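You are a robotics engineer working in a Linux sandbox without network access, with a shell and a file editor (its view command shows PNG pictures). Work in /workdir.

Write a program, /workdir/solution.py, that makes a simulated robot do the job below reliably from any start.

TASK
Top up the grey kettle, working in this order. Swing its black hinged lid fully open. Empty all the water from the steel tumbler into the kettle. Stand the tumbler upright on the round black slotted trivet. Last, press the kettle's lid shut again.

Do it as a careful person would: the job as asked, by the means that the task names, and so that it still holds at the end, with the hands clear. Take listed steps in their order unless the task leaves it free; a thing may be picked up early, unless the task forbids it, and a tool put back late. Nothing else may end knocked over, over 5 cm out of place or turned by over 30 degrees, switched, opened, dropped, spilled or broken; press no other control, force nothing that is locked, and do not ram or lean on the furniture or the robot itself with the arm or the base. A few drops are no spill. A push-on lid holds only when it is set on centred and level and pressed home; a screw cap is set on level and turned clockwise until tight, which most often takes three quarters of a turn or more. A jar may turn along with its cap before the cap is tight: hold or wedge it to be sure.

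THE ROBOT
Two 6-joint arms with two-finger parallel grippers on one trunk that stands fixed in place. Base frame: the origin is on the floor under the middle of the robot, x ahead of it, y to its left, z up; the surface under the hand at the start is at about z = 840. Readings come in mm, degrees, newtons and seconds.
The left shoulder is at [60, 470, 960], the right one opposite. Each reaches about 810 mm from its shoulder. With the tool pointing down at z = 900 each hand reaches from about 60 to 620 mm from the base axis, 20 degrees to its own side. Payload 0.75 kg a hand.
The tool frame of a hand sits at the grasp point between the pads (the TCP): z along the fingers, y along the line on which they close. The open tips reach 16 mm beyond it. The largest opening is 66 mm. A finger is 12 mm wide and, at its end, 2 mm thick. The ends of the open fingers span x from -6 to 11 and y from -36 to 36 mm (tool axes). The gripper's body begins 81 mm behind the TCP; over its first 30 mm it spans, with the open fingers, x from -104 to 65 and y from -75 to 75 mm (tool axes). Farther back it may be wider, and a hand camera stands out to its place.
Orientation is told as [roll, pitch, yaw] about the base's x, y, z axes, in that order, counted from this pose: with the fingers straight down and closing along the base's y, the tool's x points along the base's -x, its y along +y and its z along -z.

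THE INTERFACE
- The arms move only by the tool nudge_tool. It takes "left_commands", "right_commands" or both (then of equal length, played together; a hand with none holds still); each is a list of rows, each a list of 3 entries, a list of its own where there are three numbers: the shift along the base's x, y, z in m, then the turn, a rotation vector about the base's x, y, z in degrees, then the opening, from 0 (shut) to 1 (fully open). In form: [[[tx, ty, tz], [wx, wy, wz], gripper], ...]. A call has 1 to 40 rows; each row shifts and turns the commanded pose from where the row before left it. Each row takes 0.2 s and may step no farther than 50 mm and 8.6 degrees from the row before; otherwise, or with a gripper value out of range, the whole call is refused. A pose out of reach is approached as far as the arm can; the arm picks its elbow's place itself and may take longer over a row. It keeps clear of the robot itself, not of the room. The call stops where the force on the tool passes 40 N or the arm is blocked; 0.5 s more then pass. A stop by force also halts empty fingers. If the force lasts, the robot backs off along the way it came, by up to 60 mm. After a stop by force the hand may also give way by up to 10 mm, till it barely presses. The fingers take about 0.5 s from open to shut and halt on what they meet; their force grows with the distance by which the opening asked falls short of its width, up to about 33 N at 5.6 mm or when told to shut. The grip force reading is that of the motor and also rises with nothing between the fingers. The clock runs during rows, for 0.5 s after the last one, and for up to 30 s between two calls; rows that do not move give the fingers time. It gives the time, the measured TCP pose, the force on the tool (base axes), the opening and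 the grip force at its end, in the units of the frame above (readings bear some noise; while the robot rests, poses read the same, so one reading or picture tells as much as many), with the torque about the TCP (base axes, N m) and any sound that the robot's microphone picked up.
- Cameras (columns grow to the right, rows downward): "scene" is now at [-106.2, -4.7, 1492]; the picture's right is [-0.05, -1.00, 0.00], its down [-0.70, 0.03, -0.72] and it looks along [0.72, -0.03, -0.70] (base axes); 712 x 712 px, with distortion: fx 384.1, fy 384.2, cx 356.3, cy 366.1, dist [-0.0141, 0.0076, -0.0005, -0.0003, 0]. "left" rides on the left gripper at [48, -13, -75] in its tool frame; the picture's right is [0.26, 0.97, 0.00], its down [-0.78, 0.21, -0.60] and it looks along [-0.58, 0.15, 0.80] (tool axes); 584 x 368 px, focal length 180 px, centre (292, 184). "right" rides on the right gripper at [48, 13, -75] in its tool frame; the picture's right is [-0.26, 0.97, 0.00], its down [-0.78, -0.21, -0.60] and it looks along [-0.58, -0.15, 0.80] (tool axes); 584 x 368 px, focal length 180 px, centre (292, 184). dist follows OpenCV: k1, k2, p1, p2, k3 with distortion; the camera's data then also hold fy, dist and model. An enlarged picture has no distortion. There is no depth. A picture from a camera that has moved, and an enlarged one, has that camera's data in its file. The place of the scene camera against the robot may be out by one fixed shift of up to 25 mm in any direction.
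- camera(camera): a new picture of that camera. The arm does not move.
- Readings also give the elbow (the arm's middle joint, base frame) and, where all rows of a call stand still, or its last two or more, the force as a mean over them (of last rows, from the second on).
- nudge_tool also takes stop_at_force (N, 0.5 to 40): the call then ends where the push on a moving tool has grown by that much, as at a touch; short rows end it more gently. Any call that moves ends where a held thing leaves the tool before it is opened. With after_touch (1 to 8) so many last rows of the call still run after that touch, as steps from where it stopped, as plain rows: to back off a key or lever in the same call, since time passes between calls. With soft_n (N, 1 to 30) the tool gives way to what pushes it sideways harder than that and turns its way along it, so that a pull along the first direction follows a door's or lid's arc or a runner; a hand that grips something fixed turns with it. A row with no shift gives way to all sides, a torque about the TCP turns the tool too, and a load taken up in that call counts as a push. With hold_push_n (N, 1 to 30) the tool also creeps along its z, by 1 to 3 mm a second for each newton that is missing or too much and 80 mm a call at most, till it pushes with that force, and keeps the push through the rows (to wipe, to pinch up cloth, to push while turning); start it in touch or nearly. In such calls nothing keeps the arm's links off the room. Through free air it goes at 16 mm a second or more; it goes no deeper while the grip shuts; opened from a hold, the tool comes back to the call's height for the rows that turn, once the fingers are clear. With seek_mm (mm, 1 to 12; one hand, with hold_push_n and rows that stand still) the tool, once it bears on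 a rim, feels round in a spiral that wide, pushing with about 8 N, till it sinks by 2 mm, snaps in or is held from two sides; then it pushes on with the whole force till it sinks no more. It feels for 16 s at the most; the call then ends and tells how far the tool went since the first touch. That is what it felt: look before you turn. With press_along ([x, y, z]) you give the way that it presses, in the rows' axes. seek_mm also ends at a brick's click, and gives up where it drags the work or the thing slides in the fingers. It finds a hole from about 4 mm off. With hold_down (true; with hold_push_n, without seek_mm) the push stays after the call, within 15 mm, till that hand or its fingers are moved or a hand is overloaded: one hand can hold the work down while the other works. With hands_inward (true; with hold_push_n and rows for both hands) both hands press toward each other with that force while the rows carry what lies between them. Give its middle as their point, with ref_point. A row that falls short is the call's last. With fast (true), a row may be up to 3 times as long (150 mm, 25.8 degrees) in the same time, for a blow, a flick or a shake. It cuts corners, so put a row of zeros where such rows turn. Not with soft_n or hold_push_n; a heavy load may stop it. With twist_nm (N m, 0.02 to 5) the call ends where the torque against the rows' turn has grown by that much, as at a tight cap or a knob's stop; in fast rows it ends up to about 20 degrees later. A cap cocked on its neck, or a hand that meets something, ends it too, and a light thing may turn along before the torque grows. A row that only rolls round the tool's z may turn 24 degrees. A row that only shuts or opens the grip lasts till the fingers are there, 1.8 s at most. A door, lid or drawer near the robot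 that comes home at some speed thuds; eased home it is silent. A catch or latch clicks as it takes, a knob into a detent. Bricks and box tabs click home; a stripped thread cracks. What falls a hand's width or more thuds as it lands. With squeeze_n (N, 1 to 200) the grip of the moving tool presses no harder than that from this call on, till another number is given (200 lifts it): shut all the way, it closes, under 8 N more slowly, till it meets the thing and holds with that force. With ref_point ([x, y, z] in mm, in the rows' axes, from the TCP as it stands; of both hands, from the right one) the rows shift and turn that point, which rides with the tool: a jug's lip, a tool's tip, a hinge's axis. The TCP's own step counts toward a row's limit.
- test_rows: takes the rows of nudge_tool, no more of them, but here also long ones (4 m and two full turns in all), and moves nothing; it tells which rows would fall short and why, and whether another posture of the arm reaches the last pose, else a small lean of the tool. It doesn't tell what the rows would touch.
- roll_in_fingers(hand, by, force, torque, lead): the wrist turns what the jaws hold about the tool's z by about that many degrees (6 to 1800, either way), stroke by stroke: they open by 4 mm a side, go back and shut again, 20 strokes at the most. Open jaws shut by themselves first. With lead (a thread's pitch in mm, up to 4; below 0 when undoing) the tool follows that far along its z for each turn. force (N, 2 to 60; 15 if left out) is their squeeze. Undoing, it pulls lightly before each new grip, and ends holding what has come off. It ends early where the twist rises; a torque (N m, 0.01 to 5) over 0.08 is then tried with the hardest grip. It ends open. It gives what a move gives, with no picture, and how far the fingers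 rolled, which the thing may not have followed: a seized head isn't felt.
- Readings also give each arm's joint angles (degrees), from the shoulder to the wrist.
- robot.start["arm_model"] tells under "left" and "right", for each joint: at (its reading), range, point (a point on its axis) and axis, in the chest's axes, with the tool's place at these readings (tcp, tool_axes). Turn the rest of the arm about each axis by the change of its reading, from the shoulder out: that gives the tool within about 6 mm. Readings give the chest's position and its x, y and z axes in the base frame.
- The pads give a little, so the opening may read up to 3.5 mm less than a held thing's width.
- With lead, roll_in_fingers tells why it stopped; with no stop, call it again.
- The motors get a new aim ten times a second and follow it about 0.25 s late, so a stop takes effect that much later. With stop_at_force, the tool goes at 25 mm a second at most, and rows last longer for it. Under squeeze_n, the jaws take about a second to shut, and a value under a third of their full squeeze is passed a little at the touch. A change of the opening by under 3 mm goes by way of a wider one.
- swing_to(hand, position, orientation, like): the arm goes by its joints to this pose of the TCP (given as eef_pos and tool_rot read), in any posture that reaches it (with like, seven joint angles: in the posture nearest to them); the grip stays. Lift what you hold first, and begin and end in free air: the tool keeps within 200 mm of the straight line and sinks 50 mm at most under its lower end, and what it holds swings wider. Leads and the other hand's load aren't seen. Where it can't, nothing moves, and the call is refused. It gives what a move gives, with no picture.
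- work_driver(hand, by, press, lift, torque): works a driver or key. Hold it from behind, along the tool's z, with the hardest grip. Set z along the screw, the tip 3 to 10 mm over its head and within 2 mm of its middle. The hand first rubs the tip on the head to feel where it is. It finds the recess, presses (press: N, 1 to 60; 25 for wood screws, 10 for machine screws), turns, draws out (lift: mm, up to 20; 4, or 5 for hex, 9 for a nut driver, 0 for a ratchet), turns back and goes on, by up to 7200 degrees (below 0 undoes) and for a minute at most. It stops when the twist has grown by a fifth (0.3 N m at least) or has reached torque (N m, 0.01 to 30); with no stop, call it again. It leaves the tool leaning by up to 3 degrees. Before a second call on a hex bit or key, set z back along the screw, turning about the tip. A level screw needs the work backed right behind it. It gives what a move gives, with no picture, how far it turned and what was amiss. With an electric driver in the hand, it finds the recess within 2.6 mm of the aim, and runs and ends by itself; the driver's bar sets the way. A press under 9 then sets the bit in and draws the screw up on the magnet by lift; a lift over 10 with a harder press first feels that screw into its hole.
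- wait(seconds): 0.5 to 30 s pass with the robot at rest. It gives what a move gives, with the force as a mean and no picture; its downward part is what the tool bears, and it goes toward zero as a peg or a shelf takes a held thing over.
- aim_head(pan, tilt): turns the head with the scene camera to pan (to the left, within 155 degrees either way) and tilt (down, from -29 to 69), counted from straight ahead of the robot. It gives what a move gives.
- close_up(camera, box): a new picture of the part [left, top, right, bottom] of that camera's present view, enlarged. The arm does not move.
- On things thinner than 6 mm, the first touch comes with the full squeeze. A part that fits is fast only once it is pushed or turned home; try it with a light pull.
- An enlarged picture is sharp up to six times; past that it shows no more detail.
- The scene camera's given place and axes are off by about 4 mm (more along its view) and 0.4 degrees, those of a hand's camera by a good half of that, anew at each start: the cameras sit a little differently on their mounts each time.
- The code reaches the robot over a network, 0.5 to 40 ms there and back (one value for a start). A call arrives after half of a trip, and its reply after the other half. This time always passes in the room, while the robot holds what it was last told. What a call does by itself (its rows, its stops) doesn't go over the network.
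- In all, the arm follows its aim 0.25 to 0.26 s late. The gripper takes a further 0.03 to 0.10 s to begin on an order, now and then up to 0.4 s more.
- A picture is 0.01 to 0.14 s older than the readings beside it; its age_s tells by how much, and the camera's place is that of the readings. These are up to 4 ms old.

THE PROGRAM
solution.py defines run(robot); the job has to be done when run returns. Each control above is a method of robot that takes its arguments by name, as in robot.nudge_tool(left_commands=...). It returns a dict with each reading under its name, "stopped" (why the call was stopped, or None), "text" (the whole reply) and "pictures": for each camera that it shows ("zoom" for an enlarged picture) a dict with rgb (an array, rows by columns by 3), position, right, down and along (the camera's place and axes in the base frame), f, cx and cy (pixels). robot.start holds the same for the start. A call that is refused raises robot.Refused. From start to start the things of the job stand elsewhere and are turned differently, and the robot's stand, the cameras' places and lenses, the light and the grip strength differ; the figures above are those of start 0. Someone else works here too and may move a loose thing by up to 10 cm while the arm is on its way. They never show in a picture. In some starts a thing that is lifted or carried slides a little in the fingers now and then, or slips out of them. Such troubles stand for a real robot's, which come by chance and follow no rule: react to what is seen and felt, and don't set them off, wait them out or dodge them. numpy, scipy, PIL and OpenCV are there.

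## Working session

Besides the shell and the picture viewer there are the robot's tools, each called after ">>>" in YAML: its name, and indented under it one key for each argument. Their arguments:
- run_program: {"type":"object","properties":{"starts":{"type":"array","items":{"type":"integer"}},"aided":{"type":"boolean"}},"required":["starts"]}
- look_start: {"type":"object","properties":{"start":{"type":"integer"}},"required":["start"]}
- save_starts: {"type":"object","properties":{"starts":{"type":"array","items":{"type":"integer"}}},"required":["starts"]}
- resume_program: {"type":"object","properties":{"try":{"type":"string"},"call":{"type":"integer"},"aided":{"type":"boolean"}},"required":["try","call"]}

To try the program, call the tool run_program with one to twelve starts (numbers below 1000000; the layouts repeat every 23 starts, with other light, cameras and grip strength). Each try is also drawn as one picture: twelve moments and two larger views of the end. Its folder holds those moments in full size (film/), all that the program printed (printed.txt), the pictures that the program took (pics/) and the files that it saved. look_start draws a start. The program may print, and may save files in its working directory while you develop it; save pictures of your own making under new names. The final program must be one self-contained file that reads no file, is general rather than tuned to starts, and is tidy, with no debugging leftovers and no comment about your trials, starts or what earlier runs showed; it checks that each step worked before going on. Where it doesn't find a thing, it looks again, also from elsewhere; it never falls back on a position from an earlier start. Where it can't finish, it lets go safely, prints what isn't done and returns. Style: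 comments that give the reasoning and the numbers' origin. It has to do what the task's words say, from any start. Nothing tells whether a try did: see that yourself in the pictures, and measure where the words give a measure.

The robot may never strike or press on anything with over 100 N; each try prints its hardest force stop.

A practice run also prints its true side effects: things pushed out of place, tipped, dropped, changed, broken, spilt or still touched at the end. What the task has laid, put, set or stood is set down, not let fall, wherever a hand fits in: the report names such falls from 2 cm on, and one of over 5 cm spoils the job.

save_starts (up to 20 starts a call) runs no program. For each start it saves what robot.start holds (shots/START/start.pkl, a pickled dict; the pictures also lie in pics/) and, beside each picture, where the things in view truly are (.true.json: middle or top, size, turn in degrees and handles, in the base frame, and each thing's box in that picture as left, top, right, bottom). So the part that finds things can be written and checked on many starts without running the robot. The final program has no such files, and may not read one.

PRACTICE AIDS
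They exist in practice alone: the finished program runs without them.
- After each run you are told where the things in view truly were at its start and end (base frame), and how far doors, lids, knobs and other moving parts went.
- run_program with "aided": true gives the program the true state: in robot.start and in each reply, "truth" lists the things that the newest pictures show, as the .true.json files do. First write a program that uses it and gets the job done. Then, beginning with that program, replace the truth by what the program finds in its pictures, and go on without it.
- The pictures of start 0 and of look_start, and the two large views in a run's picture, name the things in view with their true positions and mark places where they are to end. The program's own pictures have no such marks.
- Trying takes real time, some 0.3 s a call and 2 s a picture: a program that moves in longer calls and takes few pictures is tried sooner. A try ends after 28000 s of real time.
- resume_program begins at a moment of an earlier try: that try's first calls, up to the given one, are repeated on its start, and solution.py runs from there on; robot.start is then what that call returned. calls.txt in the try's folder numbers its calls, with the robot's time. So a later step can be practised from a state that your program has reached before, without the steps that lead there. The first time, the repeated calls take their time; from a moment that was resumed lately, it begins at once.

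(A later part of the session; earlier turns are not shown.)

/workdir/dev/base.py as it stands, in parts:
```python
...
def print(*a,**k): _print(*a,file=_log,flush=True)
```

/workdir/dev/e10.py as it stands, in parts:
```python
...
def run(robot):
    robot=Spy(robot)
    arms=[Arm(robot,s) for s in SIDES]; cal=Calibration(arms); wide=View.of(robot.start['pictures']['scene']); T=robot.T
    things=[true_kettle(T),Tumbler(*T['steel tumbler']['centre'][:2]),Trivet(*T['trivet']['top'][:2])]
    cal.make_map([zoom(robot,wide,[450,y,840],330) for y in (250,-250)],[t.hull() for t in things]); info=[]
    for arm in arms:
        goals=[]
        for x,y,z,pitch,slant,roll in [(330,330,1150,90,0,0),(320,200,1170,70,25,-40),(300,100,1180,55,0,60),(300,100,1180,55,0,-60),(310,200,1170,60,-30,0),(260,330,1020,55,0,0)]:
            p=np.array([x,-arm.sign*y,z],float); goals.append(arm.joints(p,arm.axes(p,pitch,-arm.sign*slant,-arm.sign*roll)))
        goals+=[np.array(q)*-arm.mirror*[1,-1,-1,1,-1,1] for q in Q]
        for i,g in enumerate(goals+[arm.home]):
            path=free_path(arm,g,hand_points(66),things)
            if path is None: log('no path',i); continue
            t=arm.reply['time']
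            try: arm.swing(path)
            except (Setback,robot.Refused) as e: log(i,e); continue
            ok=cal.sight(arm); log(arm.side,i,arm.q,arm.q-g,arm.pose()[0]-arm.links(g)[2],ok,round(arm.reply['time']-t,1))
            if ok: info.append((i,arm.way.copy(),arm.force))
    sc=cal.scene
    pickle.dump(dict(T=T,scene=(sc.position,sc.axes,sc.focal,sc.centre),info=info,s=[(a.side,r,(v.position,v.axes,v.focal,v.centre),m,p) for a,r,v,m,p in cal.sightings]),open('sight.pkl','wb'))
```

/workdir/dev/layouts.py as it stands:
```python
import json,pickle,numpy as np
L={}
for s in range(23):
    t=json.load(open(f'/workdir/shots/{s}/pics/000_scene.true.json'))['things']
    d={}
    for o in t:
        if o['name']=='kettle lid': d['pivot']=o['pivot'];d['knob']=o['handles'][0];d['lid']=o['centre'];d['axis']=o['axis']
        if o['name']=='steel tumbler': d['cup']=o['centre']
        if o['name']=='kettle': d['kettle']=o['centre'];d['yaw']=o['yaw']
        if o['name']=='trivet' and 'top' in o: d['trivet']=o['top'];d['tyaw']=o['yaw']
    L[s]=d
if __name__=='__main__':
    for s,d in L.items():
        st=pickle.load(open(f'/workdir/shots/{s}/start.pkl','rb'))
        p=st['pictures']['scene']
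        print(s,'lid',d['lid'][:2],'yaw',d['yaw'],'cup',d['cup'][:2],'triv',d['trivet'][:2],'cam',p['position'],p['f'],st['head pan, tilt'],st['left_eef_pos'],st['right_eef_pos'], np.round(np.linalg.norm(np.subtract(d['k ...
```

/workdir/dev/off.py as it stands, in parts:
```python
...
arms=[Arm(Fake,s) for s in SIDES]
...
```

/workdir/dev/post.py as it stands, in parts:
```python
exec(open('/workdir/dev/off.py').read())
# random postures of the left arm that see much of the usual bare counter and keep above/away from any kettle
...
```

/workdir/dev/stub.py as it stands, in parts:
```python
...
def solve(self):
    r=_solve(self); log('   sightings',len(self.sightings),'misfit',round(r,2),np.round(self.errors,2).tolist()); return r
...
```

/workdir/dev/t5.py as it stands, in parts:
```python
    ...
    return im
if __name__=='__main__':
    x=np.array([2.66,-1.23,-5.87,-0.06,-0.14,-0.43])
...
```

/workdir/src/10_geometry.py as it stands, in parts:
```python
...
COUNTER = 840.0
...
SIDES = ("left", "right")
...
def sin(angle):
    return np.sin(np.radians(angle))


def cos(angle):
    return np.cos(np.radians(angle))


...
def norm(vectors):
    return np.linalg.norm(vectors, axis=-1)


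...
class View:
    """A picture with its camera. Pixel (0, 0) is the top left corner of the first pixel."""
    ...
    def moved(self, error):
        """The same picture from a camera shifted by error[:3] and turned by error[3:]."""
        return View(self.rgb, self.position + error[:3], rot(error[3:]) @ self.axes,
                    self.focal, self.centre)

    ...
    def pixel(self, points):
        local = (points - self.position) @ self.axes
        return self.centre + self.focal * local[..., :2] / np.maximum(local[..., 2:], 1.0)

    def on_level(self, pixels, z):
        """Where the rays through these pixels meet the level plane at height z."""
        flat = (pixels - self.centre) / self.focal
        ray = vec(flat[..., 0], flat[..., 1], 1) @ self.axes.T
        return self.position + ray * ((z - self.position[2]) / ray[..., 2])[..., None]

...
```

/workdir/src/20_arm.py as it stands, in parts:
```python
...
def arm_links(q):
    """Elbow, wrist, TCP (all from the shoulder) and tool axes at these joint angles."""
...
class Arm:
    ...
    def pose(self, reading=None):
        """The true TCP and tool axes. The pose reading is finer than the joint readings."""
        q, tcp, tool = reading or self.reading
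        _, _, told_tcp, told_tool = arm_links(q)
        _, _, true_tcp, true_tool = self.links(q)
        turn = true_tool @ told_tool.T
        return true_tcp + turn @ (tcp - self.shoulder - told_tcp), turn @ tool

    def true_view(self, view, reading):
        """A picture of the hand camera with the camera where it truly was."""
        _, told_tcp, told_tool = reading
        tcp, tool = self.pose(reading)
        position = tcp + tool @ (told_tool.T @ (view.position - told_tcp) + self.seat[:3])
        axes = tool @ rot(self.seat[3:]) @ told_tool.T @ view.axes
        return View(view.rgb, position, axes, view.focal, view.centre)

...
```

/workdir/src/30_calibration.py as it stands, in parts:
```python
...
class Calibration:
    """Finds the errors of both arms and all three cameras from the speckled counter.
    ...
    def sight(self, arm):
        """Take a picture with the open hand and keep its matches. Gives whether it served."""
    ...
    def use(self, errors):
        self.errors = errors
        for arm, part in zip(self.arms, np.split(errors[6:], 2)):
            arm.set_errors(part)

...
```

```bash
cd /workdir && cat runs/019_start9/log.txt | cut -c1-200
```

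```text
left 0 [-27.3  -7.9  82.3  -0.  106.3  -0.1] [ 0.1  0.3  0.4 -0.  -0.  -0.1] [ 0.7  0.6 -3.7] True 1.5
left 1 [-51.   -5.4  77.9   9.4  90.9 -68.2] [ 0.4  0.4  0.2 -0.5  0.3  0.4] [ 0.4 -0.2 -4.8] True 2.0
left 2 [-57.1  -3.7  78.9  -0.1  70.7  60.2] [-0.1  0.5  0.1 -0.1  0.2  0.2] [-0.1 -1.2 -5.6] True 3.5
left 3 [-57.1  -4.   79.1  -0.4  70.6 -59.7] [-0.1  0.2  0.3 -0.4  0.1  0.3] [-1.3 -1.2 -4.4] True 2.6
left 4 [-37.3 -11.5  87.  -18.6  81.5  38.6] [-0.2  0.5 -0.1  0.4 -0.  -0.4] [ 1.5 -0.8 -3. ] False 3.1
left 5 [-34.8 -44.3 140.8  -0.1  49.2   0.2] [ 0.2  0.4  0.  -0.1  0.2  0.2] [ 0.   0.4 -2.5] True 3.4
left 6 [ -11.1    6.5   59.5 -139.   -89.6  -34.1] [-0.1  0.5  0.5  0.   0.4 -0.1] [ 3.3 -1.9 -5.8] False 5.2
left 7 [ -26.   -35.2  124.  -137.1  -48.3 -115. ] [ 0.   0.8  0.  -0.1 -0.3  0. ] [ 1.6 -0.7 -5.4] True 3.6
left 8 [ -69.    -4.5  105.   -89.6  -62.  -136.7] [ 0.   0.5  0.  -0.6  0.   0.3] [ 0.6 -2.1 -5.4] False 2.7
left 9 [ -74.    25.7   59.2 -106.4  -70.  -130.8] [ 0.   0.7  0.2 -0.4  0.   0.2] [ 0.6 -2.7 -9.8] False 3.3
left 10 [ -36.1   10.4   88.8 -136.1   34.4  -56.9] [-0.1  0.4 -0.2 -0.1 -0.6  0.1] [ 2.4 -1.3 -3.5] True 3.7
left 11 [   6.9   -5.6  105.9  -96.8   65.8 -103.7] [-0.1  0.4 -0.1  0.2 -0.2  0.3] [ 2.4 -0.4 -3. ] True 2.7
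left 12 [ -39.    28.5   50.8  -67.8   66.7 -144.6] [ 0.   0.5  0.8  0.2 -0.3  0.4] [ 2.9 -1.2 -9.9] False 3.6
left 13 [ -6.9 -11.4  66.9  -9.  114.2 -97.1] [ 0.1  0.6 -0.1  0.   0.2 -0.1] [ 2.5  0.3 -2.3] True 3.0
left 14 [-53.9   3.6  73.9  15.7  66.3 -64. ] [ 0.1  0.6 -0.1 -0.3  0.3  0. ] [ 1.3 -0.9 -5.6] True 3.4
left 15 [   0.1  -36.3  104.     4.6   62.3 -132.8] [ 0.1  0.7  0.  -0.4  0.3  0.2] [ 2.9 -0.8 -4.3] True 3.6
left 16 [ -48.   -31.6  115.9   30.8   55.5 -139.4] [ 0.   0.4 -0.1 -0.2  0.5 -0.4] [ 0.3  0.  -2.8] True 2.7
left 17 [ -62.     6.3   85.1  128.2  -38.2 -144.9] [ 0.   0.3  0.1  0.2 -0.2  0.1] [ 0.1 -0.7 -4.5] True 4.4
left 18 [ -14.1   -9.6  108.   108.4  -75.9 -131. ] [-0.1  0.4  0.   0.4  0.1  0. ] [ 1.1 -0.5 -4. ] False 3.5
left 19 [ -40.9   22.7   52.3  126.2  -85.9 -128. ] [0.1 0.7 0.3 0.2 0.1 0. ] [ 3.  -1.5 -8.4] False 3.4
left 20 [-26.1   3.4  86.1 130.5  -7.3  26.5] [-0.1  0.4  0.1 -0.5 -0.3  0.5] [ 1.  -2.  -5.1] True 3.6
left 21 [-26.1 -37.2 127.2 132.6 -14.8  26.6] [-0.1  0.8  0.2  1.6  0.2 -1.4] [ 3.4 -0.9 -6.8] True 2.5
left 22 [-62.   12.7  59.  138.3 -58.3  85.8] [ 0.   0.7  0.   0.3 -0.3 -0.2] [ 1.5 -2.9 -8.6] True 3.9
left 23 [  1.8  -4.5 100.1 105.3 -83.3 128.2] [-0.2  0.5  0.1  0.3 -0.3  0.2] [ 0.1 -0.7 -4.2] True 3.9
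left 24 [  4.2 -43.5 136.8  93.5 -76.  139.1] [ 0.2  0.5 -0.2  0.5  0.   0.1] [ 2.5  0.8 -2.4] True 2.5
left 25 [-54.9 -24.6 116.4  56.1  -7.  135.1] [0.1 0.4 0.4 0.1 0.  0.1] [ 1.7 -1.3 -6.8] True 3.2
left 26 [-62.9   5.5  82.4  36.2  10.7 135.6] [ 0.1  0.5  0.4  1.2 -0.3 -1.4] [ 2.  -2.1 -7.4] True 2.5
left 27 [  7.8   9.2  75.8   6.8  55.1 148.4] [-0.2  0.2 -0.2 -0.2  0.1  0.4] [ 1.  -1.8 -1.1] True 3.9
left 28 [  9.1 -28.4  82.1  -8.8 110.1 120.2] [0.1 0.6 0.1 0.2 0.1 0.2] [ 2.1  1.2 -2.5] True 2.8
left 29 [-33.9 -11.5  95.   42.7 109.   91.3] [ 0.1  0.5  0.  -0.3  0.   0.3] [ 1.2 -1.3 -2.5] True 3.0
left 30 [-44.   18.3  50.6  71.7 103.1 140. ] [ 0.   0.3 -0.4 -0.3  0.1  0. ] [ 0.7 -1.  -1.4] True 2.7
left 31 [ -3.  -37.4 127.9 -75.3  85.2  31. ] [ 0.   0.6 -0.1  0.7  0.2  0. ] [ 1.8  0.6 -3.5] True 5.4
left 32 [ -50.7  -13.5  117.2 -105.3   47.3   52.8] [ 0.3  0.5  0.2  0.7  0.3 -0.2] [ 1.5 -0.6 -6.3] False 3.4
left 33 [  7.   29.2  51.8 -69.7 113.1 -12.1] [ 0.   0.2 -0.2  0.3  0.1 -0.1] [ 0.7  0.7 -1.7] True 3.8
left 34 [  8.   23.3  53.7 121.9 -79.   83.9] [ 0.   0.3 -0.3 -0.1  0.  -0.1] [ 1.   0.3 -0.6] True 7.0
left 35 [ -68.    -6.4   92.7 -139.1  -86.3  115. ] [ 0.   0.6 -0.3 -0.1 -0.3  0. ] [ 0.1 -1.5 -2.8] False 8.4
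left 36 [ -0.  -18.5  91.   -0.1 109.   -0.1] [ 0.1  0.7  0.2 -0.1  0.1  0. ] [ 1.6  0.1 -3.6] True 6.9
right 0 [ 27.4  -7.8  82.1  -0.1 106.5   0.2] [-0.   0.4  0.2 -0.1  0.2  0.2] [ 0.3 -0.2 -3.1] True 135.9
right 1 [51.3 -5.4 77.8 -9.8 90.8 68.3] [-0.1  0.4  0.1  0.1  0.2 -0.3] [ 0.2  0.7 -3.7] True 1.9
right 2 [ 57.   -3.7  78.9   0.1  70.7 -60.2] [-0.   0.5  0.1  0.1  0.2 -0.2] [ 0.3  0.9 -5.6] True 3.5
right 3 [57.2 -3.9 79.1  0.1 70.6 59.9] [ 0.2  0.3  0.3  0.1  0.1 -0.1] [-0.9  1.3 -5.1] True 2.7
right 4 [ 37.3 -11.6  87.2  18.6  81.5 -38.5] [ 0.2  0.4  0.1 -0.4 -0.   0.5] [ 1.2  0.9 -3.9] True 2.4
right 5 [ 34.7 -44.1 140.7   0.4  49.5  -0.8] [-0.3  0.6 -0.1  0.4  0.5 -0.8] [-0.7 -0.6 -3.4] True 3.6
right 6 [ 11.1   6.5  59.1 139.1 -90.1  34. ] [ 0.1  0.5  0.1  0.1 -0.1  0. ] [ 2.1  1.3 -5. ] True 5.2
right 7 [ 26.1 -35.1 123.9 137.  -48.5 114.6] [ 0.1  0.9 -0.1  0.  -0.5 -0.4] [ 1.9  0.3 -5.3] True 3.8
right 8 [ 68.9  -4.7 105.1  89.8 -61.7 136.6] [-0.1  0.3  0.1  0.8  0.3 -0.4] [ 0.9  0.9 -6.3] True 2.0
right 9 [ 74.   25.3  58.8 106.4 -70.2 130.8] [ 0.   0.3 -0.2  0.4 -0.2 -0.2] [-0.3  1.  -3.7] True 3.4
right 10 [ 36.1  10.4  89.  135.9  34.6  57. ] [ 0.1  0.4  0.  -0.1 -0.4  0. ] [ 1.9  2.  -5.5] True 4.6
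right 11 [ -6.8  -5.6 106.   96.9  65.6 103.6] [ 0.2  0.4  0.  -0.1 -0.4 -0.4] [ 2.6  0.6 -3.6] True 2.0
right 12 [ 39.   28.7  50.2  67.7  66.9 144.8] [ 0.   0.7  0.2 -0.3 -0.1 -0.2] [ 3.1  1.9 -8.9] True 3.6
right 13 [  7.1 -11.3  66.8   9.  114.1  97. ] [ 0.1  0.7 -0.2  0.   0.1  0. ] [ 2.9  0.7 -2.4] True 2.9
right 14 [ 54.    3.5  74.1 -15.9  66.2  64. ] [0.  0.5 0.1 0.1 0.2 0. ] [ 0.4  0.9 -5.8] True 3.5
right 15 [ -0.1 -36.3 104.2  -4.8  62.2 133.1] [-0.1  0.7  0.2  0.2  0.2  0.1] [ 2.6  0.1 -5.4] True 3.5
right 16 [ 48.  -31.8 116.1 -31.   55.3 139.2] [0.  0.2 0.1 0.  0.3 0.2] [ 0.1 -0.4 -2.3] True 2.7
right 17 [  62.     6.4   85.4 -128.   -37.6  144.9] [ 0.   0.4  0.4  0.   0.4 -0.1] [ 1.4  1.3 -6.2] True 3.7
right 18 [  14.2   -9.6  108.  -108.8  -75.5  131.2] [ 0.2  0.4  0.  -0.8  0.5  0.2] [ 1.9  0.9 -4.6] True 2.7
right 19 [  41.    22.7   52.1 -126.4  -85.9  127.8] [ 0.   0.7  0.1 -0.4  0.1 -0.2] [ 2.6  1.3 -7.6] True 3.6
right 20 [  26.1    3.4   86.1 -132.9   -7.1  -24.5] [ 0.1  0.4  0.1 -1.9 -0.1  1.5] [ 1.7  1.3 -6.3] True 4.6
right 21 [  25.9  -37.2  127.1 -130.9  -15.1  -28.3] [-0.1  0.8  0.1  0.1 -0.1 -0.3] [ 3.4  1.3 -6.5] True 2.6
right 22 [  62.    12.4   59.6 -138.   -57.7  -86.3] [ 0.   0.4  0.6  0.   0.3 -0.3] [ 2.   2.2 -7.3] True 3.9
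right 23 [  -1.8   -4.7  100.2 -105.3  -83.  -128.1] [ 0.2  0.3  0.2 -0.3  0.  -0.1] [ 0.1  0.9 -4.2] True 3.8
right 24 [  -4.1  -43.7  137.2  -93.4  -76.  -138.8] [-0.1  0.3  0.2 -0.4  0.   0.2] [ 1.2 -0.4 -3.7] True 2.6
right 25 [  55.   -24.7  116.4  -56.2   -6.8 -134.8] [ 0.   0.3  0.4 -0.2  0.2  0.2] [ 1.1  1.1 -6.2] True 3.9
right 26 [  63.1    5.5   82.4  -37.3   10.9 -134.9] [ 0.1  0.5  0.4 -2.3 -0.1  2.1] [ 1.1  2.4 -7.7] True 2.6
right 27 [  -7.8    9.6   76.    -7.2   55.1 -148. ] [ 0.2  0.6  0.  -0.2  0.1  0. ] [ 1.7  1.4 -6.3] True 3.9
right 28 [  -9.1  -28.4   82.     8.9  110.1 -120.1] [-0.1  0.6  0.  -0.1  0.1 -0.1] [ 2.7 -1.  -2.4] True 2.9
right 29 [ 33.7 -11.7  94.8 -42.4 109.1 -91.4] [-0.3  0.3 -0.2  0.6  0.1 -0.4] [-0.   0.6 -1.8] True 2.2
right 30 [  44.    18.4   51.5  -71.5  103.  -139.7] [0.  0.4 0.5 0.5 0.  0.3] [ 1.8  2.1 -6.7] True 2.7
right 31 [  3.1 -37.4 127.9  75.2  85.2 -31. ] [ 0.1  0.6 -0.1 -0.8  0.2  0. ] [ 1.3 -0.2 -4.2] True 5.3
right 32 [ 50.8 -13.7 117.1 105.2  47.2 -52.6] [-0.2  0.3  0.1 -0.8  0.2  0.4] [ 0.9  0.2 -4.5] True 2.8
right 33 [ -7.   29.5  52.4  69.6 112.7  11.8] [ 0.   0.5  0.4 -0.4 -0.3 -0.2] [ 2.4 -0.3 -6.2] True 3.8
right 34 [  -7.9   23.    53.8 -122.2  -78.5  -83.8] [ 0.1  0.  -0.2 -0.2  0.5  0.2] [ 1.8 -0.1  1.1] True 7.0
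right 35 [  68.    -6.5   93.   139.1  -86.1 -115. ] [ 0.   0.5  0.   0.1 -0.1  0. ] [ 0.3  1.3 -3.3] True 8.5
right 36 [  0.  -18.5  91.    0.2 108.7   0.1] [ 0.   0.8  0.3  0.1 -0.2 -0.1] [ 2.9  0.4 -4.8] True 7.1
```

```bash
cd /workdir && cat > dev/c1.py <<'EOF'
exec(open('/workdir/dev/off.py').read())
def load(s):
    d=pickle.load(open(f'runs/019_start{s}/sight.pkl','rb')); cal=Calibration(arms); cal.scene=View(None,*d['scene'])
    cal.sightings=[(arms[SIDES.index(a)],r,View(None,*v),m,p) for a,r,v,m,p in d['s']]; return cal,d
def residual(cal,sg,scene_err):
    arm,rd,told,m,px=sg; v=arm.true_view(told,rd); X=cal.scene.moved(scene_err).on_level(m,COUNTER)
    e=least_squares(lambda e:(v.moved(e).pixel(X)-px).ravel(),np.zeros(6),loss='soft_l1',f_scale=.3).x
    tcp=arm.pose(rd)[0]; return e[:3]+np.cross(np.radians(e[3:]),tcp-v.position),e[3:]
if __name__=='__main__':
  for s in (9,6,11,2):
    cal,d=load(s); every=cal.sightings; print('start',s,len(every))
    m=cal.solve(); full=cal.errors.copy(); print(' all  ',round(m,2),np.round(full,2).tolist())
    R=[residual(cal,g,full[:6]) for g in every]; print('   rms tcp',np.sqrt(np.mean([r[0]**2 for r in R],0)),'max',max(norm(r[0]) for r in R).round(1),'rot',np.sqrt(np.mean([r[1]**2 for r in R],0)).round(2).tolist())
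    if s==9:
        for g,r,i in zip(every,R,d['info']): print('     ',g[0].side,i[0],g[1][0],r[0],r[1].round(2).tolist())
    cal.sightings=[g for g,i in zip(every,d['info']) if i[0]<6]; cal.errors=0*full; m=cal.solve(); print(' six  ',round(m,2),np.round(cal.errors,2).tolist())
    R=[residual(cal,g,full[:6]) for g in every]; print('   rms tcp',np.sqrt(np.mean([r[0]**2 for r in R],0)),'max',max(norm(r[0]) for r in R).round(1),'rot',np.sqrt(np.mean([r[1]**2 for r in R],0)).round(2).tolist())
EOF
time python3 dev/c1.py
```

```text
start 9 65
 all   0.17 [-4.86, -3.74, -18.9, 0.17, -0.37, 0.58, -1.42, -0.33, 0.16, 6.44, 3.69, -5.3, 0.91, -0.29, 0.14, -1.62, -2.02, -0.59, -3.29, -0.35, -0.16, 0.0, 0.16, 0.72, -0.14, 0.38, -0.76, 0.17, -0.26, -0.07, -0.21, -0.09, 1.71, -0.09, 1.8, -0.87, -1.68, 0.09, 0.06, -0.02]
   rms tcp [1.2 1.2 1.3] max 6.0 rot [0.22, 0.21, 0.18]
      left 0 [-27.3  -7.9  82.3  -0.  106.3  -0.1] [ 1.  -0.3  1.8] [0.23, 0.21, 0.09]
      left 1 [-51.   -5.4  77.9   9.4  90.9 -68.2] [ 0.8 -0.3  1.5] [0.15, 0.24, 0.01]
      left 2 [-57.1  -3.7  78.9  -0.1  70.7  60.2] [ 0.7 -0.   0.9] [0.14, 0.25, 0.04]
      left 3 [-57.1  -4.   79.1  -0.4  70.6 -59.7] [ 0.6 -0.5  1.1] [0.14, 0.18, -0.07]
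      left 5 [-34.8 -44.3 140.8  -0.1  49.2   0.2] [-0.7 -1.   1. ] [0.12, 0.38, -0.42]
      left 7 [ -26.   -35.2  124.  -137.1  -48.3 -115. ] [ 0.5 -3.3  1.1] [0.18, 0.27, -0.36]
      left 10 [ -36.1   10.4   88.8 -136.1   34.4  -56.9] [3.5 0.5 2.8] [-0.88, -0.78, 0.96]
      left 11 [   6.9   -5.6  105.9  -96.8   65.8 -103.7] [ 2.8 -1.5 -4.6] [-0.09, 0.66, -0.28]
      left 13 [ -6.9 -11.4  66.9  -9.  114.2 -97.1] [ 2.3 -1.2  1.2] [0.26, 0.23, 0.12]
      left 14 [-53.9   3.6  73.9  15.7  66.3 -64. ] [ 0.6 -0.1  0.9] [0.1, 0.23, -0.0]
      left 15 [   0.1  -36.3  104.     4.6   62.3 -132.8] [ 2.8 -1.9  2.9] [0.6, -0.03, 0.04]
      left 16 [ -48.   -31.6  115.9   30.8   55.5 -139.4] [ 0.7 -1.   0.8] [0.22, 0.28, -0.13]
      left 17 [ -62.     6.3   85.1  128.2  -38.2 -144.9] [ 1.5 -0.1  0.5] [0.11, 0.14, -0.03]
      left 20 [-26.1   3.4  86.1 130.5  -7.3  26.5] [ 0.6 -1.5 -1.4] [-0.12, 0.01, -0.3]
      left 21 [-26.1 -37.2 127.2 132.6 -14.8  26.6] [ 1.2 -1.2 -0.6] [0.1, 0.33, -0.16]
      left 22 [-62.   12.7  59.  138.3 -58.3  85.8] [ 2.2 -0.4  2.7] [0.08, 0.2, 0.19]
      left 23 [  1.8  -4.5 100.1 105.3 -83.3 128.2] [ 0.8 -2.2 -0.6] [0.17, 0.24, -0.21]
      left 24 [  4.2 -43.5 136.8  93.5 -76.  139.1] [-0.4 -2.  -0.4] [0.41, 0.0, -0.37]
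      left 25 [-54.9 -24.6 116.4  56.1  -7.  135.1] [ 1.  -0.1  1. ] [0.17, 0.02, -0.15]
      left 26 [-62.9   5.5  82.4  36.2  10.7 135.6] [ 1.1 -0.9  2.2] [0.05, -0.0, 0.21]
      left 27 [  7.8   9.2  75.8   6.8  55.1 148.4] [ 0.8 -1.1 -1. ] [0.25, 0.21, 0.06]
      left 28 [  9.1 -28.4  82.1  -8.8 110.1 120.2] [ 3.5 -0.4  3.1] [0.59, 0.14, 0.1]
      left 29 [-33.9 -11.5  95.   42.7 109.   91.3] [ 1.7 -2.1  1.6] [0.25, 0.26, -0.02]
      left 30 [-44.   18.3  50.6  71.7 103.1 140. ] [-0.3 -0.5 -0.6] [-0.14, 0.23, 0.22]
      left 31 [ -3.  -37.4 127.9 -75.3  85.2  31. ] [ 0.1 -0.9  0.5] [0.21, -0.06, -0.47]
      left 33 [  7.   29.2  51.8 -69.7 113.1 -12.1] [ 2.1 -1.5 -3.4] [0.28, 0.43, 0.08]
      left 34 [  8.   23.3  53.7 121.9 -79.   83.9] [ 2.2 -2.  -1.7] [-0.09, 0.29, 0.14]
      left 36 [ -0.  -18.5  91.   -0.1 109.   -0.1] [0.3 6.  0.4] [-0.82, -0.02, 0.03]
      right 0 [ 27.4  -7.8  82.1  -0.1 106.5   0.2] [ 0.1 -0.9 -0.5] [0.09, 0.02, -0.09]
      right 1 [51.3 -5.4 77.8 -9.8 90.8 68.3] [ 0.2 -1.2  0.1] [0.13, 0.06, 0.03]
      right 2 [ 57.   -3.7  78.9   0.1  70.7 -60.2] [-0.4 -0.2 -0.4] [0.03, -0.04, -0.01]
      right 3 [57.2 -3.9 79.1  0.1 70.6 59.9] [-0.2  0.2  0.4] [-0.02, 0.02, -0.02]
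      right 4 [ 37.3 -11.6  87.2  18.6  81.5 -38.5] [ 0.5 -0.4 -0.3] [0.06, 0.01, -0.05]
      right 5 [ 34.7 -44.1 140.7   0.4  49.5  -0.8] [-0.   0.1 -0.1] [-0.01, -0.02, 0.05]
      right 6 [ 11.1   6.5  59.1 139.1 -90.1  34. ] [ 1.1  1.  -0.4] [-0.06, 0.14, 0.03]
      right 7 [ 26.1 -35.1 123.9 137.  -48.5 114.6] [0.1 0.2 0.4] [-0.02, 0.06, -0.03]
      right 8 [ 68.9  -4.7 105.1  89.8 -61.7 136.6] [-0.  -0.4  0.4] [-0.01, 0.0, 0.01]
      right 9 [ 74.   25.3  58.8 106.4 -70.2 130.8] [-0.2  0.  -0.9] [0.03, -0.04, 0.04]
      right 10 [ 36.1  10.4  89.  135.9  34.6  57. ] [-0.3 -0.3  0.2] [0.02, -0.08, 0.01]
      right 11 [ -6.8  -5.6 106.   96.9  65.6 103.6] [ 0.8 -0.1  1. ] [0.01, 0.03, 0.07]
      right 12 [ 39.   28.7  50.2  67.7  66.9 144.8] [ 0.4 -1.5 -1.7] [0.24, 0.15, -0.1]
      right 13 [  7.1 -11.3  66.8   9.  114.1  97. ] [-0.2 -0.1 -0.6] [0.03, -0.05, -0.01]
      right 14 [ 54.    3.5  74.1 -15.9  66.2  64. ] [ 0.5 -0.   0.6] [0.04, 0.09, -0.03]
      right 15 [ -0.1 -36.3 104.2  -4.8  62.2 133.1] [1.4 0.2 0.5] [-0.06, 0.19, 0.01]
      right 16 [ 48.  -31.8 116.1 -31.   55.3 139.2] [-0.3 -0.9  0. ] [0.12, -0.07, 0.06]
      right 17 [  62.     6.4   85.4 -128.   -37.6  144.9] [ 0.5 -0.2 -0.4] [0.12, 0.05, -0.02]
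      right 18 [  14.2   -9.6  108.  -108.8  -75.5  131.2] [ 0.   0.1 -0.6] [-0.0, -0.03, 0.03]
      right 19 [  41.    22.7   52.1 -126.4  -85.9  127.8] [-0.1 -0.3  0. ] [0.0, 0.03, -0.04]
      right 20 [  26.1    3.4   86.1 -132.9   -7.1  -24.5] [ 0.7 -0.2  0. ] [-0.04, 0.04, 0.03]
      right 21 [  25.9  -37.2  127.1 -130.9  -15.1  -28.3] [ 0.  -0.3  0.5] [-0.01, 0.03, 0.01]
      right 22 [  62.    12.4   59.6 -138.   -57.7  -86.3] [ 0.1 -0.2  0.3] [-0.0, 0.02, 0.02]
      right 23 [  -1.8   -4.7  100.2 -105.3  -83.  -128.1] [-0.4  0.4 -0.1] [-0.02, 0.0, 0.02]
      right 24 [  -4.1  -43.7  137.2  -93.4  -76.  -138.8] [ 0.1 -0.3  0.3] [0.02, 0.01, -0.01]
      right 25 [  55.   -24.7  116.4  -56.2   -6.8 -134.8] [-0.5  0.2  0.2] [-0.0, -0.08, 0.03]
      right 26 [  63.1    5.5   82.4  -37.3   10.9 -134.9] [-0.1 -0.9 -0.6] [0.14, 0.0, 0.01]
      right 27 [  -7.8    9.6   76.    -7.2   55.1 -148. ] [ 0.4  0.7 -1.4] [0.08, 0.1, 0.08]
      right 28 [  -9.1  -28.4   82.     8.9  110.1 -120.1] [-0.3 -0.4 -0.6] [0.06, -0.09, -0.0]
      right 29 [ 33.7 -11.7  94.8 -42.4 109.1 -91.4] [ 0.7 -0.2 -0.3] [0.06, 0.19, 0.04]
      right 30 [  44.    18.4   51.5  -71.5  103.  -139.7] [ 4.2  2.1 -3.1] [-0.34, 0.6, -0.0]
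      right 31 [  3.1 -37.4 127.9  75.2  85.2 -31. ] [-0.4 -0.2  0.4] [-0.03, -0.07, 0.02]
      right 32 [ 50.8 -13.7 117.1 105.2  47.2 -52.6] [-0.  -0.1 -0.5] [0.05, -0.01, -0.02]
      right 33 [ -7.   29.5  52.4  69.6 112.7  11.8] [0.2 0.2 0.4] [-0.04, 0.05, -0.0]
      right 34 [  -7.9   23.    53.8 -122.2  -78.5  -83.8] [ 1.3 -0.2 -0. ] [-0.01, 0.06, 0.04]
      right 35 [  68.    -6.5   93.   139.1  -86.1 -115. ] [ 0.3 -0.5  0.2] [0.05, 0.05, 0.03]
      right 36 [  0.  -18.5  91.    0.2 108.7   0.1] [-0.2 -0.1 -0.6] [0.03, -0.05, 0.0]
 six   0.13 [-4.14, 0.08, -16.77, 0.09, -0.3, 0.5, -2.1, -0.27, -0.14, 7.47, 4.2, -5.42, 0.48, 0.69, 0.1, -2.97, -2.3, -0.39, -2.58, -4.23, -0.01, -0.01, -0.06, 0.77, -0.03, 0.57, -0.83, -0.07, -0.21, 0.04, -0.23, -0.06, 2.96, 2.3, 1.65, -0.81, -1.09, 0.12, 0.1, 0.02]
   rms tcp [1.8 2.2 2. ] max 8.6 rot [0.3, 0.48, 0.36]
start 6 63
 all   0.2 [8.33, -4.42, -6.92, -0.04, -0.21, 0.04, 1.92, 0.29, -0.35, -5.61, 0.18, -1.38, -0.23, 0.12, -0.01, 3.47, 2.41, 1.53, 0.6, 0.9, -0.07, -0.2, -0.12, -1.14, 0.2, 0.12, 3.82, -1.41, -2.35, 0.33, -0.31, -0.07, -3.16, 0.93, -2.9, -0.73, 1.78, -0.0, -0.12, -0.27]
   rms tcp [1.8 5.4 2.1] max 41.1 rot [0.82, 0.34, 0.13]
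 six   0.15 [8.93, -4.82, -8.74, -0.04, -0.23, 0.08, 1.86, 0.89, -1.09, -5.49, 0.7, -1.58, -0.66, 0.0, 0.0, 1.86, -1.76, 1.85, 0.15, 0.41, -0.16, -0.22, -0.03, -1.0, 0.37, -0.22, 3.6, -1.1, -2.48, 0.48, -0.24, -0.09, -1.74, -0.21, -2.23, -0.52, 2.15, 0.02, -0.16, -0.08]
   rms tcp [2.4 5.8 2.5] max 43.1 rot [0.9, 0.46, 0.31]
start 11 74
 all   0.26 [-1.89, 0.93, -9.14, -0.02, -0.2, 0.95, 1.37, -0.31, 0.32, -1.76, 0.54, -0.41, -0.18, 0.24, 0.25, 0.99, 1.14, -1.41, 0.2, 3.59, 0.21, 0.19, -0.23, 1.59, 0.4, -0.56, -2.43, -1.87, 0.74, -0.18, -0.13, -0.23, -1.0, 0.4, -1.54, 2.47, -1.38, 0.2, -0.02, 0.36]
   rms tcp [1.2 1.4 1.1] max 6.7 rot [0.24, 0.21, 0.22]
 six   0.17 [-0.34, 1.8, -9.62, -0.05, -0.16, 1.01, 1.44, 0.12, 0.3, -1.74, 0.51, -0.56, -0.58, 0.02, 0.25, 0.68, 0.69, -2.3, 0.21, 4.23, 0.16, 0.31, 0.01, 1.63, 0.74, -0.34, -2.36, -2.23, 1.19, 0.01, -0.18, -0.24, -0.7, 3.69, -1.83, 2.5, 0.87, 0.3, 0.04, -0.17]
   rms tcp [1.5 1.9 2. ] max 6.8 rot [0.36, 0.31, 0.31]
start 2 67
 all   0.2 [-0.07, -4.8, -13.03, 0.1, 0.5, 0.58, 1.19, 0.03, -0.43, -3.41, 1.49, 1.69, -0.45, 0.34, 0.17, 1.02, 1.13, 2.24, -0.1, 0.69, 0.06, -0.03, -0.38, 0.47, -0.15, 0.16, -1.04, 0.11, 0.8, -0.25, -0.12, -0.17, -0.95, 0.63, -3.04, -3.3, 1.69, -0.03, -0.12, 0.19]
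   rms tcp [3.1 2.6 1.2] max 30.8 rot [0.38, 0.49, 0.12]
 six   0.19 [2.28, -4.91, -13.0, 0.12, 0.55, 0.5, 1.05, 1.09, -1.03, -3.27, 1.56, 1.39, -1.04, 0.03, 0.15, 1.51, 0.19, 1.21, -0.45, 1.99, -0.06, 0.07, -0.1, 0.58, 0.15, 0.06, -1.24, 0.01, 1.16, -0.13, -0.13, -0.17, -1.42, 1.3, -3.23, -4.41, 2.44, -0.1, -0.09, 0.03]
   rms tcp [4.2 3.4 2.1] max 35.4 rot [0.48, 0.55, 0.18]
real	1m5.541s
user	1m5.504s
sys	0m0.213s
```

```bash
cd /workdir && cat > dev/c2.py <<'EOF'
exec(open('/workdir/dev/c1.py').read().split("if __name__")[0])
def torques(q):
    def U(q):
        e,w,t,R=arm_links(q); return 9.81e-3*(2.1*e[2]+1.25*(w[2]-e[2])+0.4*(t[2]-w[2])+0.008*1000*(-R[2,0]))
    return np.array([(U(q+np.eye(6)[i]*.5)-U(q-np.eye(6)[i]*.5))*57.3 for i in range(6)])
for s in (9,6,11,2):
    cal,d=load(s); cal.solve(); full=cal.errors.copy()
    def res(g,errors,dq=np.zeros(6)):
        cal.use(errors); arm,rd,told,m,px=g; arm.zeros=arm.zeros+dq
        return (arm.true_view(told,rd).pixel(cal.scene.moved(errors[:6]).on_level(m,COUNTER))-px).ravel()
    G=cal.sightings; r0=[res(g,full) for g in G]
    own=[]
    for g in G:
        arm,rd,told,m,px=g; cal.use(full); v=arm.true_view(told,rd); X=cal.scene.moved(full[:6]).on_level(m,COUNTER)
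        own.append(least_squares(lambda e:(v.moved(e).pixel(X)-px).ravel(),np.zeros(6)).fun)
    J=[np.array([(res(g,full+0.01*e)-r)/0.01 for e in np.eye(len(full))]).T for g,r in zip(G,r0)]
    Jq=[np.array([(res(g,full,0.01*e)-r)/0.01 for e in np.eye(6)]).T for g,r in zip(G,r0)]
    print(s,'floor rms',np.sqrt(np.mean(np.concatenate(own)**2)).round(3))
    feats=dict(none=lambda q,i:np.zeros((0,6)),sincos=lambda q,i:np.array([sin(q),cos(q)]),scale=lambda q,i:np.array([q/100]),way=lambda q,i:np.array([i[1]]),grav=lambda q,i:np.array([torques(q)]),
               gsign=lambda q,i:np.array([np.tanh(torques(q)/0.03)]))
    for name,f in feats.items():
        rows=[]
        for g,i,j,jq in zip(G,d['info'],J,Jq):
            F=f(g[1][0],i); x=np.hstack([jq*ff for ff in F]) if len(F) else np.zeros((len(j),0))
            rows.append(np.hstack([j,x*(g[0].side=='left'),x*(g[0].side=='right')]))
        A=np.vstack(rows); b=-np.concatenate(r0); n=A.shape[1]; prior=np.r_[cal.SPREAD,np.full(n-len(full),1.0)]
        x=np.linalg.solve(A.T@A/.25+np.diag(prior**-2.),A.T@b/.25-np.r_[full,np.zeros(n-len(full))]/prior**2)
        print('   ',name,np.sqrt(np.mean((A@x-b)**2)).round(3),np.round(x[len(full):],2).tolist())
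EOF
time python3 dev/c2.py
```

```text
9 floor rms 0.14
    none 0.76 []
    sincos 0.643 [0.37, -0.82, -1.13, 0.05, 0.07, -0.14, -1.3, 3.03, -0.06, 0.24, -0.01, 0.24, 0.0, 0.08, 0.03, 0.01, 0.01, 0.0, -0.12, 0.1, 0.02, 0.0, -0.01, 0.02]
    scale 0.736 [-0.47, -0.76, 0.04, 0.07, 0.01, -0.06, 0.06, 0.1, -0.12, 0.01, 0.01, -0.01]
    way 0.747 [0.02, 0.01, -0.07, -0.03, -0.06, 0.01, -0.01, -0.02, -0.01, -0.0, -0.0, -0.0]
    grav 0.732 [0.0, 0.04, -0.38, -0.71, -0.33, -1.01, 0.0, -0.01, 0.01, -0.07, -0.0, -0.31]
    gsign 0.759 [0.0, 0.2, -0.07, -0.0, -0.02, 0.0, 0.0, 0.08, -0.22, -0.03, 0.0, -0.01]
6 floor rms 0.155
    none 0.545 []
    sincos 0.522 [0.09, 0.33, -0.16, 0.01, 0.04, -0.01, -0.09, 0.16, -0.15, -0.04, -0.07, -0.06, 0.15, 0.01, 0.01, -0.05, -0.02, -0.01, 0.05, -0.35, -0.06, -0.02, -0.03, -0.02]
    scale 0.529 [-0.01, 0.46, 0.23, -0.03, 0.04, -0.01, 0.19, -0.02, 0.13, -0.03, 0.02, -0.02]
    way 0.511 [-0.06, -0.05, -0.04, -0.06, -0.02, 0.05, -0.0, -0.0, -0.02, -0.05, -0.02, -0.02]
    grav 0.533 [0.0, -0.03, -0.04, -0.15, -0.05, -1.77, 0.0, 0.03, -0.0, 0.01, 0.02, -0.64]
    gsign 0.542 [0.0, 0.09, 0.11, -0.0, -0.01, -0.07, 0.0, -0.1, -0.06, -0.02, -0.01, -0.05]
11 floor rms 0.169
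    none 0.748 []
    sincos 0.669 [-0.09, 0.18, 0.32, -0.09, -0.07, -0.01, 0.12, -0.89, -0.04, -0.03, -0.04, -0.03, 0.07, 0.37, 0.83, -0.15, -0.18, 0.05, -0.07, -1.4, 0.03, 0.09, 0.11, 0.01]
    scale 0.697 [0.01, 0.31, 0.07, -0.09, -0.07, -0.02, 0.23, 0.69, -0.0, -0.1, -0.12, 0.01]
    way 0.716 [-0.04, -0.0, 0.0, -0.05, -0.03, -0.08, -0.04, -0.02, -0.01, -0.04, 0.0, -0.08]
    grav 0.713 [0.0, -0.01, 0.07, 0.05, -0.13, -0.74, 0.0, -0.05, -0.04, 0.47, 0.43, 3.48]
    gsign 0.738 [0.0, 0.19, -0.15, 0.04, 0.01, -0.02, 0.0, -0.28, 0.29, 0.0, 0.05, 0.12]
2 floor rms 0.131
    none 0.5 []
    sincos 0.466 [-0.15, 0.09, -0.01, -0.08, -0.03, -0.0, 0.15, 0.34, -0.05, -0.03, -0.05, -0.03, 0.02, 0.21, 0.25, -0.08, 0.05, 0.0, -0.15, -0.45, -0.09, 0.01, 0.02, -0.0]
    scale 0.469 [-0.06, 0.19, 0.0, -0.08, 0.0, 0.01, 0.15, 0.36, 0.12, -0.07, 0.05, -0.01]
    way 0.479 [-0.04, 0.03, -0.03, -0.03, -0.01, -0.0, -0.02, 0.01, 0.02, -0.04, -0.01, -0.04]
    grav 0.493 [0.0, -0.02, 0.02, 0.02, 0.06, -0.89, 0.0, -0.01, -0.04, -0.09, -0.1, -1.17]
    gsign 0.496 [0.0, 0.14, 0.16, -0.0, 0.01, -0.05, 0.0, 0.07, -0.09, -0.02, 0.0, -0.05]
real	0m53.751s
user	0m55.259s
sys	0m0.183s
```

```bash
cd /workdir && sed -i 's/            ok=cal.sight(arm); log/            q0=arm.q; arm.take(robot.wait(seconds=1)); log("    crept",arm.q-q0); ok=cal.sight(arm); log/' dev/e10.py && cat src/[1-5]*.py dev/devkit.py dev/e10.py > solution.py
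```

```text
(no output)
```

>>> run_program:
  starts: [9,6,11,2]
  aided: true

```text
start 9: the program ran to its end; ended at 384 s after 333 calls; force stops 0; side effects: none; picture: runs/020_start9/film.png
truly, at the start (base frame, mm): kettle lid middle [498.0, 149.0, 1039.0], turned to -0.0 degrees (shut 0.0, open 82.0); steel tumbler middle [280.0, -105.0, 888.0], turned 25.0 degrees; kettle middle [500.0, 177.0, 938.0], turned 86.0 degrees; trivet top [452.0, -181.0, 858.0], turned -92.0 degrees; water bowl middle [620.0, 450.0, 872.0], turned -90.0 degrees; trivet middle [452.0, -181.0, 849.0], turned -92.0 degrees
truly, at the end (base frame, mm): kettle lid middle [498.0, 149.0, 1039.0], turned to -0.0 degrees (shut 0.0, open 82.0); steel tumbler middle [280.0, -105.0, 888.0], turned 25.0 degrees; kettle middle [500.0, 177.0, 938.0], turned 86.0 degrees; trivet top [452.0, -181.0, 858.0], turned -92.0 degrees; water bowl middle [620.0, 450.0, 872.0], turned -90.0 degrees; trivet middle [452.0, -181.0, 849.0], turned -92.0 degrees; insulated casserole middle [657.0, -441.0, 895.0], turned -90.0 degrees
truly, parts that move: kettle lid turns from 0 (shut) to 82 (open) degrees: -0 at the start, -0 to -0 on the way, -0 at the end; kettle switch turns from 0 (shut) to 14 (open) degrees: -0 at the start, -0 to -0 on the way, -0 at the end; top drawer slides from 0 (shut) to 465 (open) mm: 0 at the start, 0 to 0 on the way, 0 at the end; gas cock turns from 0 (shut) to 90 (open) degrees: -0 at the start, -0 to -0 on the way, -0 at the end

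start 6: the program ran to its end; ended at 382 s after 330 calls; force stops 0; side effects: none; picture: runs/020_start6/film.png
truly, at the start (base frame, mm): kettle lid middle [469.0, 104.0, 1039.0], turned to -0.0 degrees (shut 0.0, open 82.0); steel tumbler middle [265.0, -1.0, 888.0], turned -171.0 degrees; kettle middle [485.0, 81.0, 938.0], turned -55.0 degrees; trivet top [361.0, -229.0, 858.0], turned 78.0 degrees; trivet middle [361.0, -229.0, 849.0], turned 78.0 degrees; water bowl middle [620.0, 400.0, 872.0], turned -90.0 degrees
truly, at the end (base frame, mm): kettle lid middle [469.0, 104.0, 1039.0], turned to -0.0 degrees (shut 0.0, open 82.0); steel tumbler middle [265.0, -1.0, 888.0], turned -171.0 degrees; kettle middle [485.0, 81.0, 938.0], turned -55.0 degrees; trivet top [361.0, -229.0, 858.0], turned 78.0 degrees; trivet middle [361.0, -229.0, 849.0], turned 78.0 degrees; water bowl middle [620.0, 400.0, 872.0], turned -90.0 degrees; insulated casserole middle [657.0, -491.0, 895.0], turned -90.0 degrees
truly, parts that move: kettle lid turns from 0 (shut) to 82 (open) degrees: -0 at the start, -0 to -0 on the way, -0 at the end; kettle switch turns from 0 (shut) to 14 (open) degrees: -0 at the start, -0 to -0 on the way, -0 at the end; top drawer slides from 0 (shut) to 465 (open) mm: 0 at the start, 0 to 0 on the way, 0 at the end; right burner knob turns from 0 (shut) to 170 (open) degrees: 0 at the start, 0 to 0 on the way, 0 at the end; gas cock turns from 0 (shut) to 90 (open) degrees: -0 at the start, -0 to -0 on the way, -0 at the end

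start 11: the program ran to its end; ended at 384 s after 332 calls; force stops 0; side effects: none; picture: runs/020_start11/film.png
truly, at the start (base frame, mm): kettle lid middle [524.0, 223.0, 1039.0], turned to -0.0 degrees (shut 0.0, open 82.0); steel tumbler middle [268.0, 110.0, 888.0], turned 104.0 degrees; kettle middle [551.0, 215.0, 938.0], turned -15.0 degrees; trivet top [460.0, -130.0, 858.0], turned -90.0 degrees; water bowl middle [620.0, 450.0, 872.0], turned -90.0 degrees
truly, at the end (base frame, mm): kettle lid middle [524.0, 223.0, 1039.0], turned to -0.0 degrees (shut 0.0, open 82.0); steel tumbler middle [268.0, 110.0, 888.0], turned 104.0 degrees; kettle middle [551.0, 215.0, 938.0], turned -15.0 degrees; trivet top [460.0, -130.0, 858.0], turned -90.0 degrees; water bowl middle [620.0, 450.0, 872.0], turned -90.0 degrees; insulated casserole middle [657.0, -441.0, 895.0], turned -90.0 degrees
truly, parts that move: kettle lid turns from 0 (shut) to 82 (open) degrees: -0 at the start, -0 to -0 on the way, -0 at the end; kettle switch turns from 0 (shut) to 14 (open) degrees: -0 at the start, -0 to -0 on the way, -0 at the end; top drawer slides from 0 (shut) to 465 (open) mm: 0 at the start, 0 to 0 on the way, 0 at the end; gas cock turns from 0 (shut) to 90 (open) degrees: -0 at the start, -0 to -0 on the way, -0 at the end

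start 2: the program ran to its end; ended at 383 s after 328 calls; force stops 0; side effects: none; picture: runs/020_start2/film.png
truly, at the start (base frame, mm): kettle lid middle [415.0, 61.0, 1039.0], turned to -0.0 degrees (shut 0.0, open 82.0); steel tumbler middle [385.0, -117.0, 888.0], turned 70.0 degrees; kettle middle [440.0, 73.0, 938.0], turned 27.0 degrees; trivet top [390.0, -306.0, 858.0], turned -73.0 degrees; trivet middle [390.0, -306.0, 849.0], turned -73.0 degrees; small steel bowl middle [580.0, 600.0, 858.0], turned -90.0 degrees; water bowl middle [620.0, 350.0, 872.0], turned -90.0 degrees
truly, at the end (base frame, mm): kettle lid middle [415.0, 61.0, 1039.0], turned to -0.0 degrees (shut 0.0, open 82.0); steel tumbler middle [385.0, -117.0, 888.0], turned 70.0 degrees; kettle middle [440.0, 73.0, 938.0], turned 27.0 degrees; trivet top [390.0, -306.0, 858.0], turned -73.0 degrees; trivet middle [390.0, -306.0, 849.0], turned -73.0 degrees; small steel bowl middle [580.0, 600.0, 858.0], turned -90.0 degrees
truly, parts that move: kettle lid turns from 0 (shut) to 82 (open) degrees: -0 at the start, -0 to -0 on the way, -0 at the end; kettle switch turns from 0 (shut) to 14 (open) degrees: -0 at the start, -0 to -0 on the way, -0 at the end; top drawer slides from 0 (shut) to 465 (open) mm: 0 at the start, 0 to 0 on the way, 0 at the end; gas cock turns from 0 (shut) to 90 (open) degrees: -0 at the start, -0 to -0 on the way, -0 at the end; right burner knob turns from 0 (shut) to 170 (open) degrees: 0 at the start, 0 to 0 on the way, 0 at the end
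```

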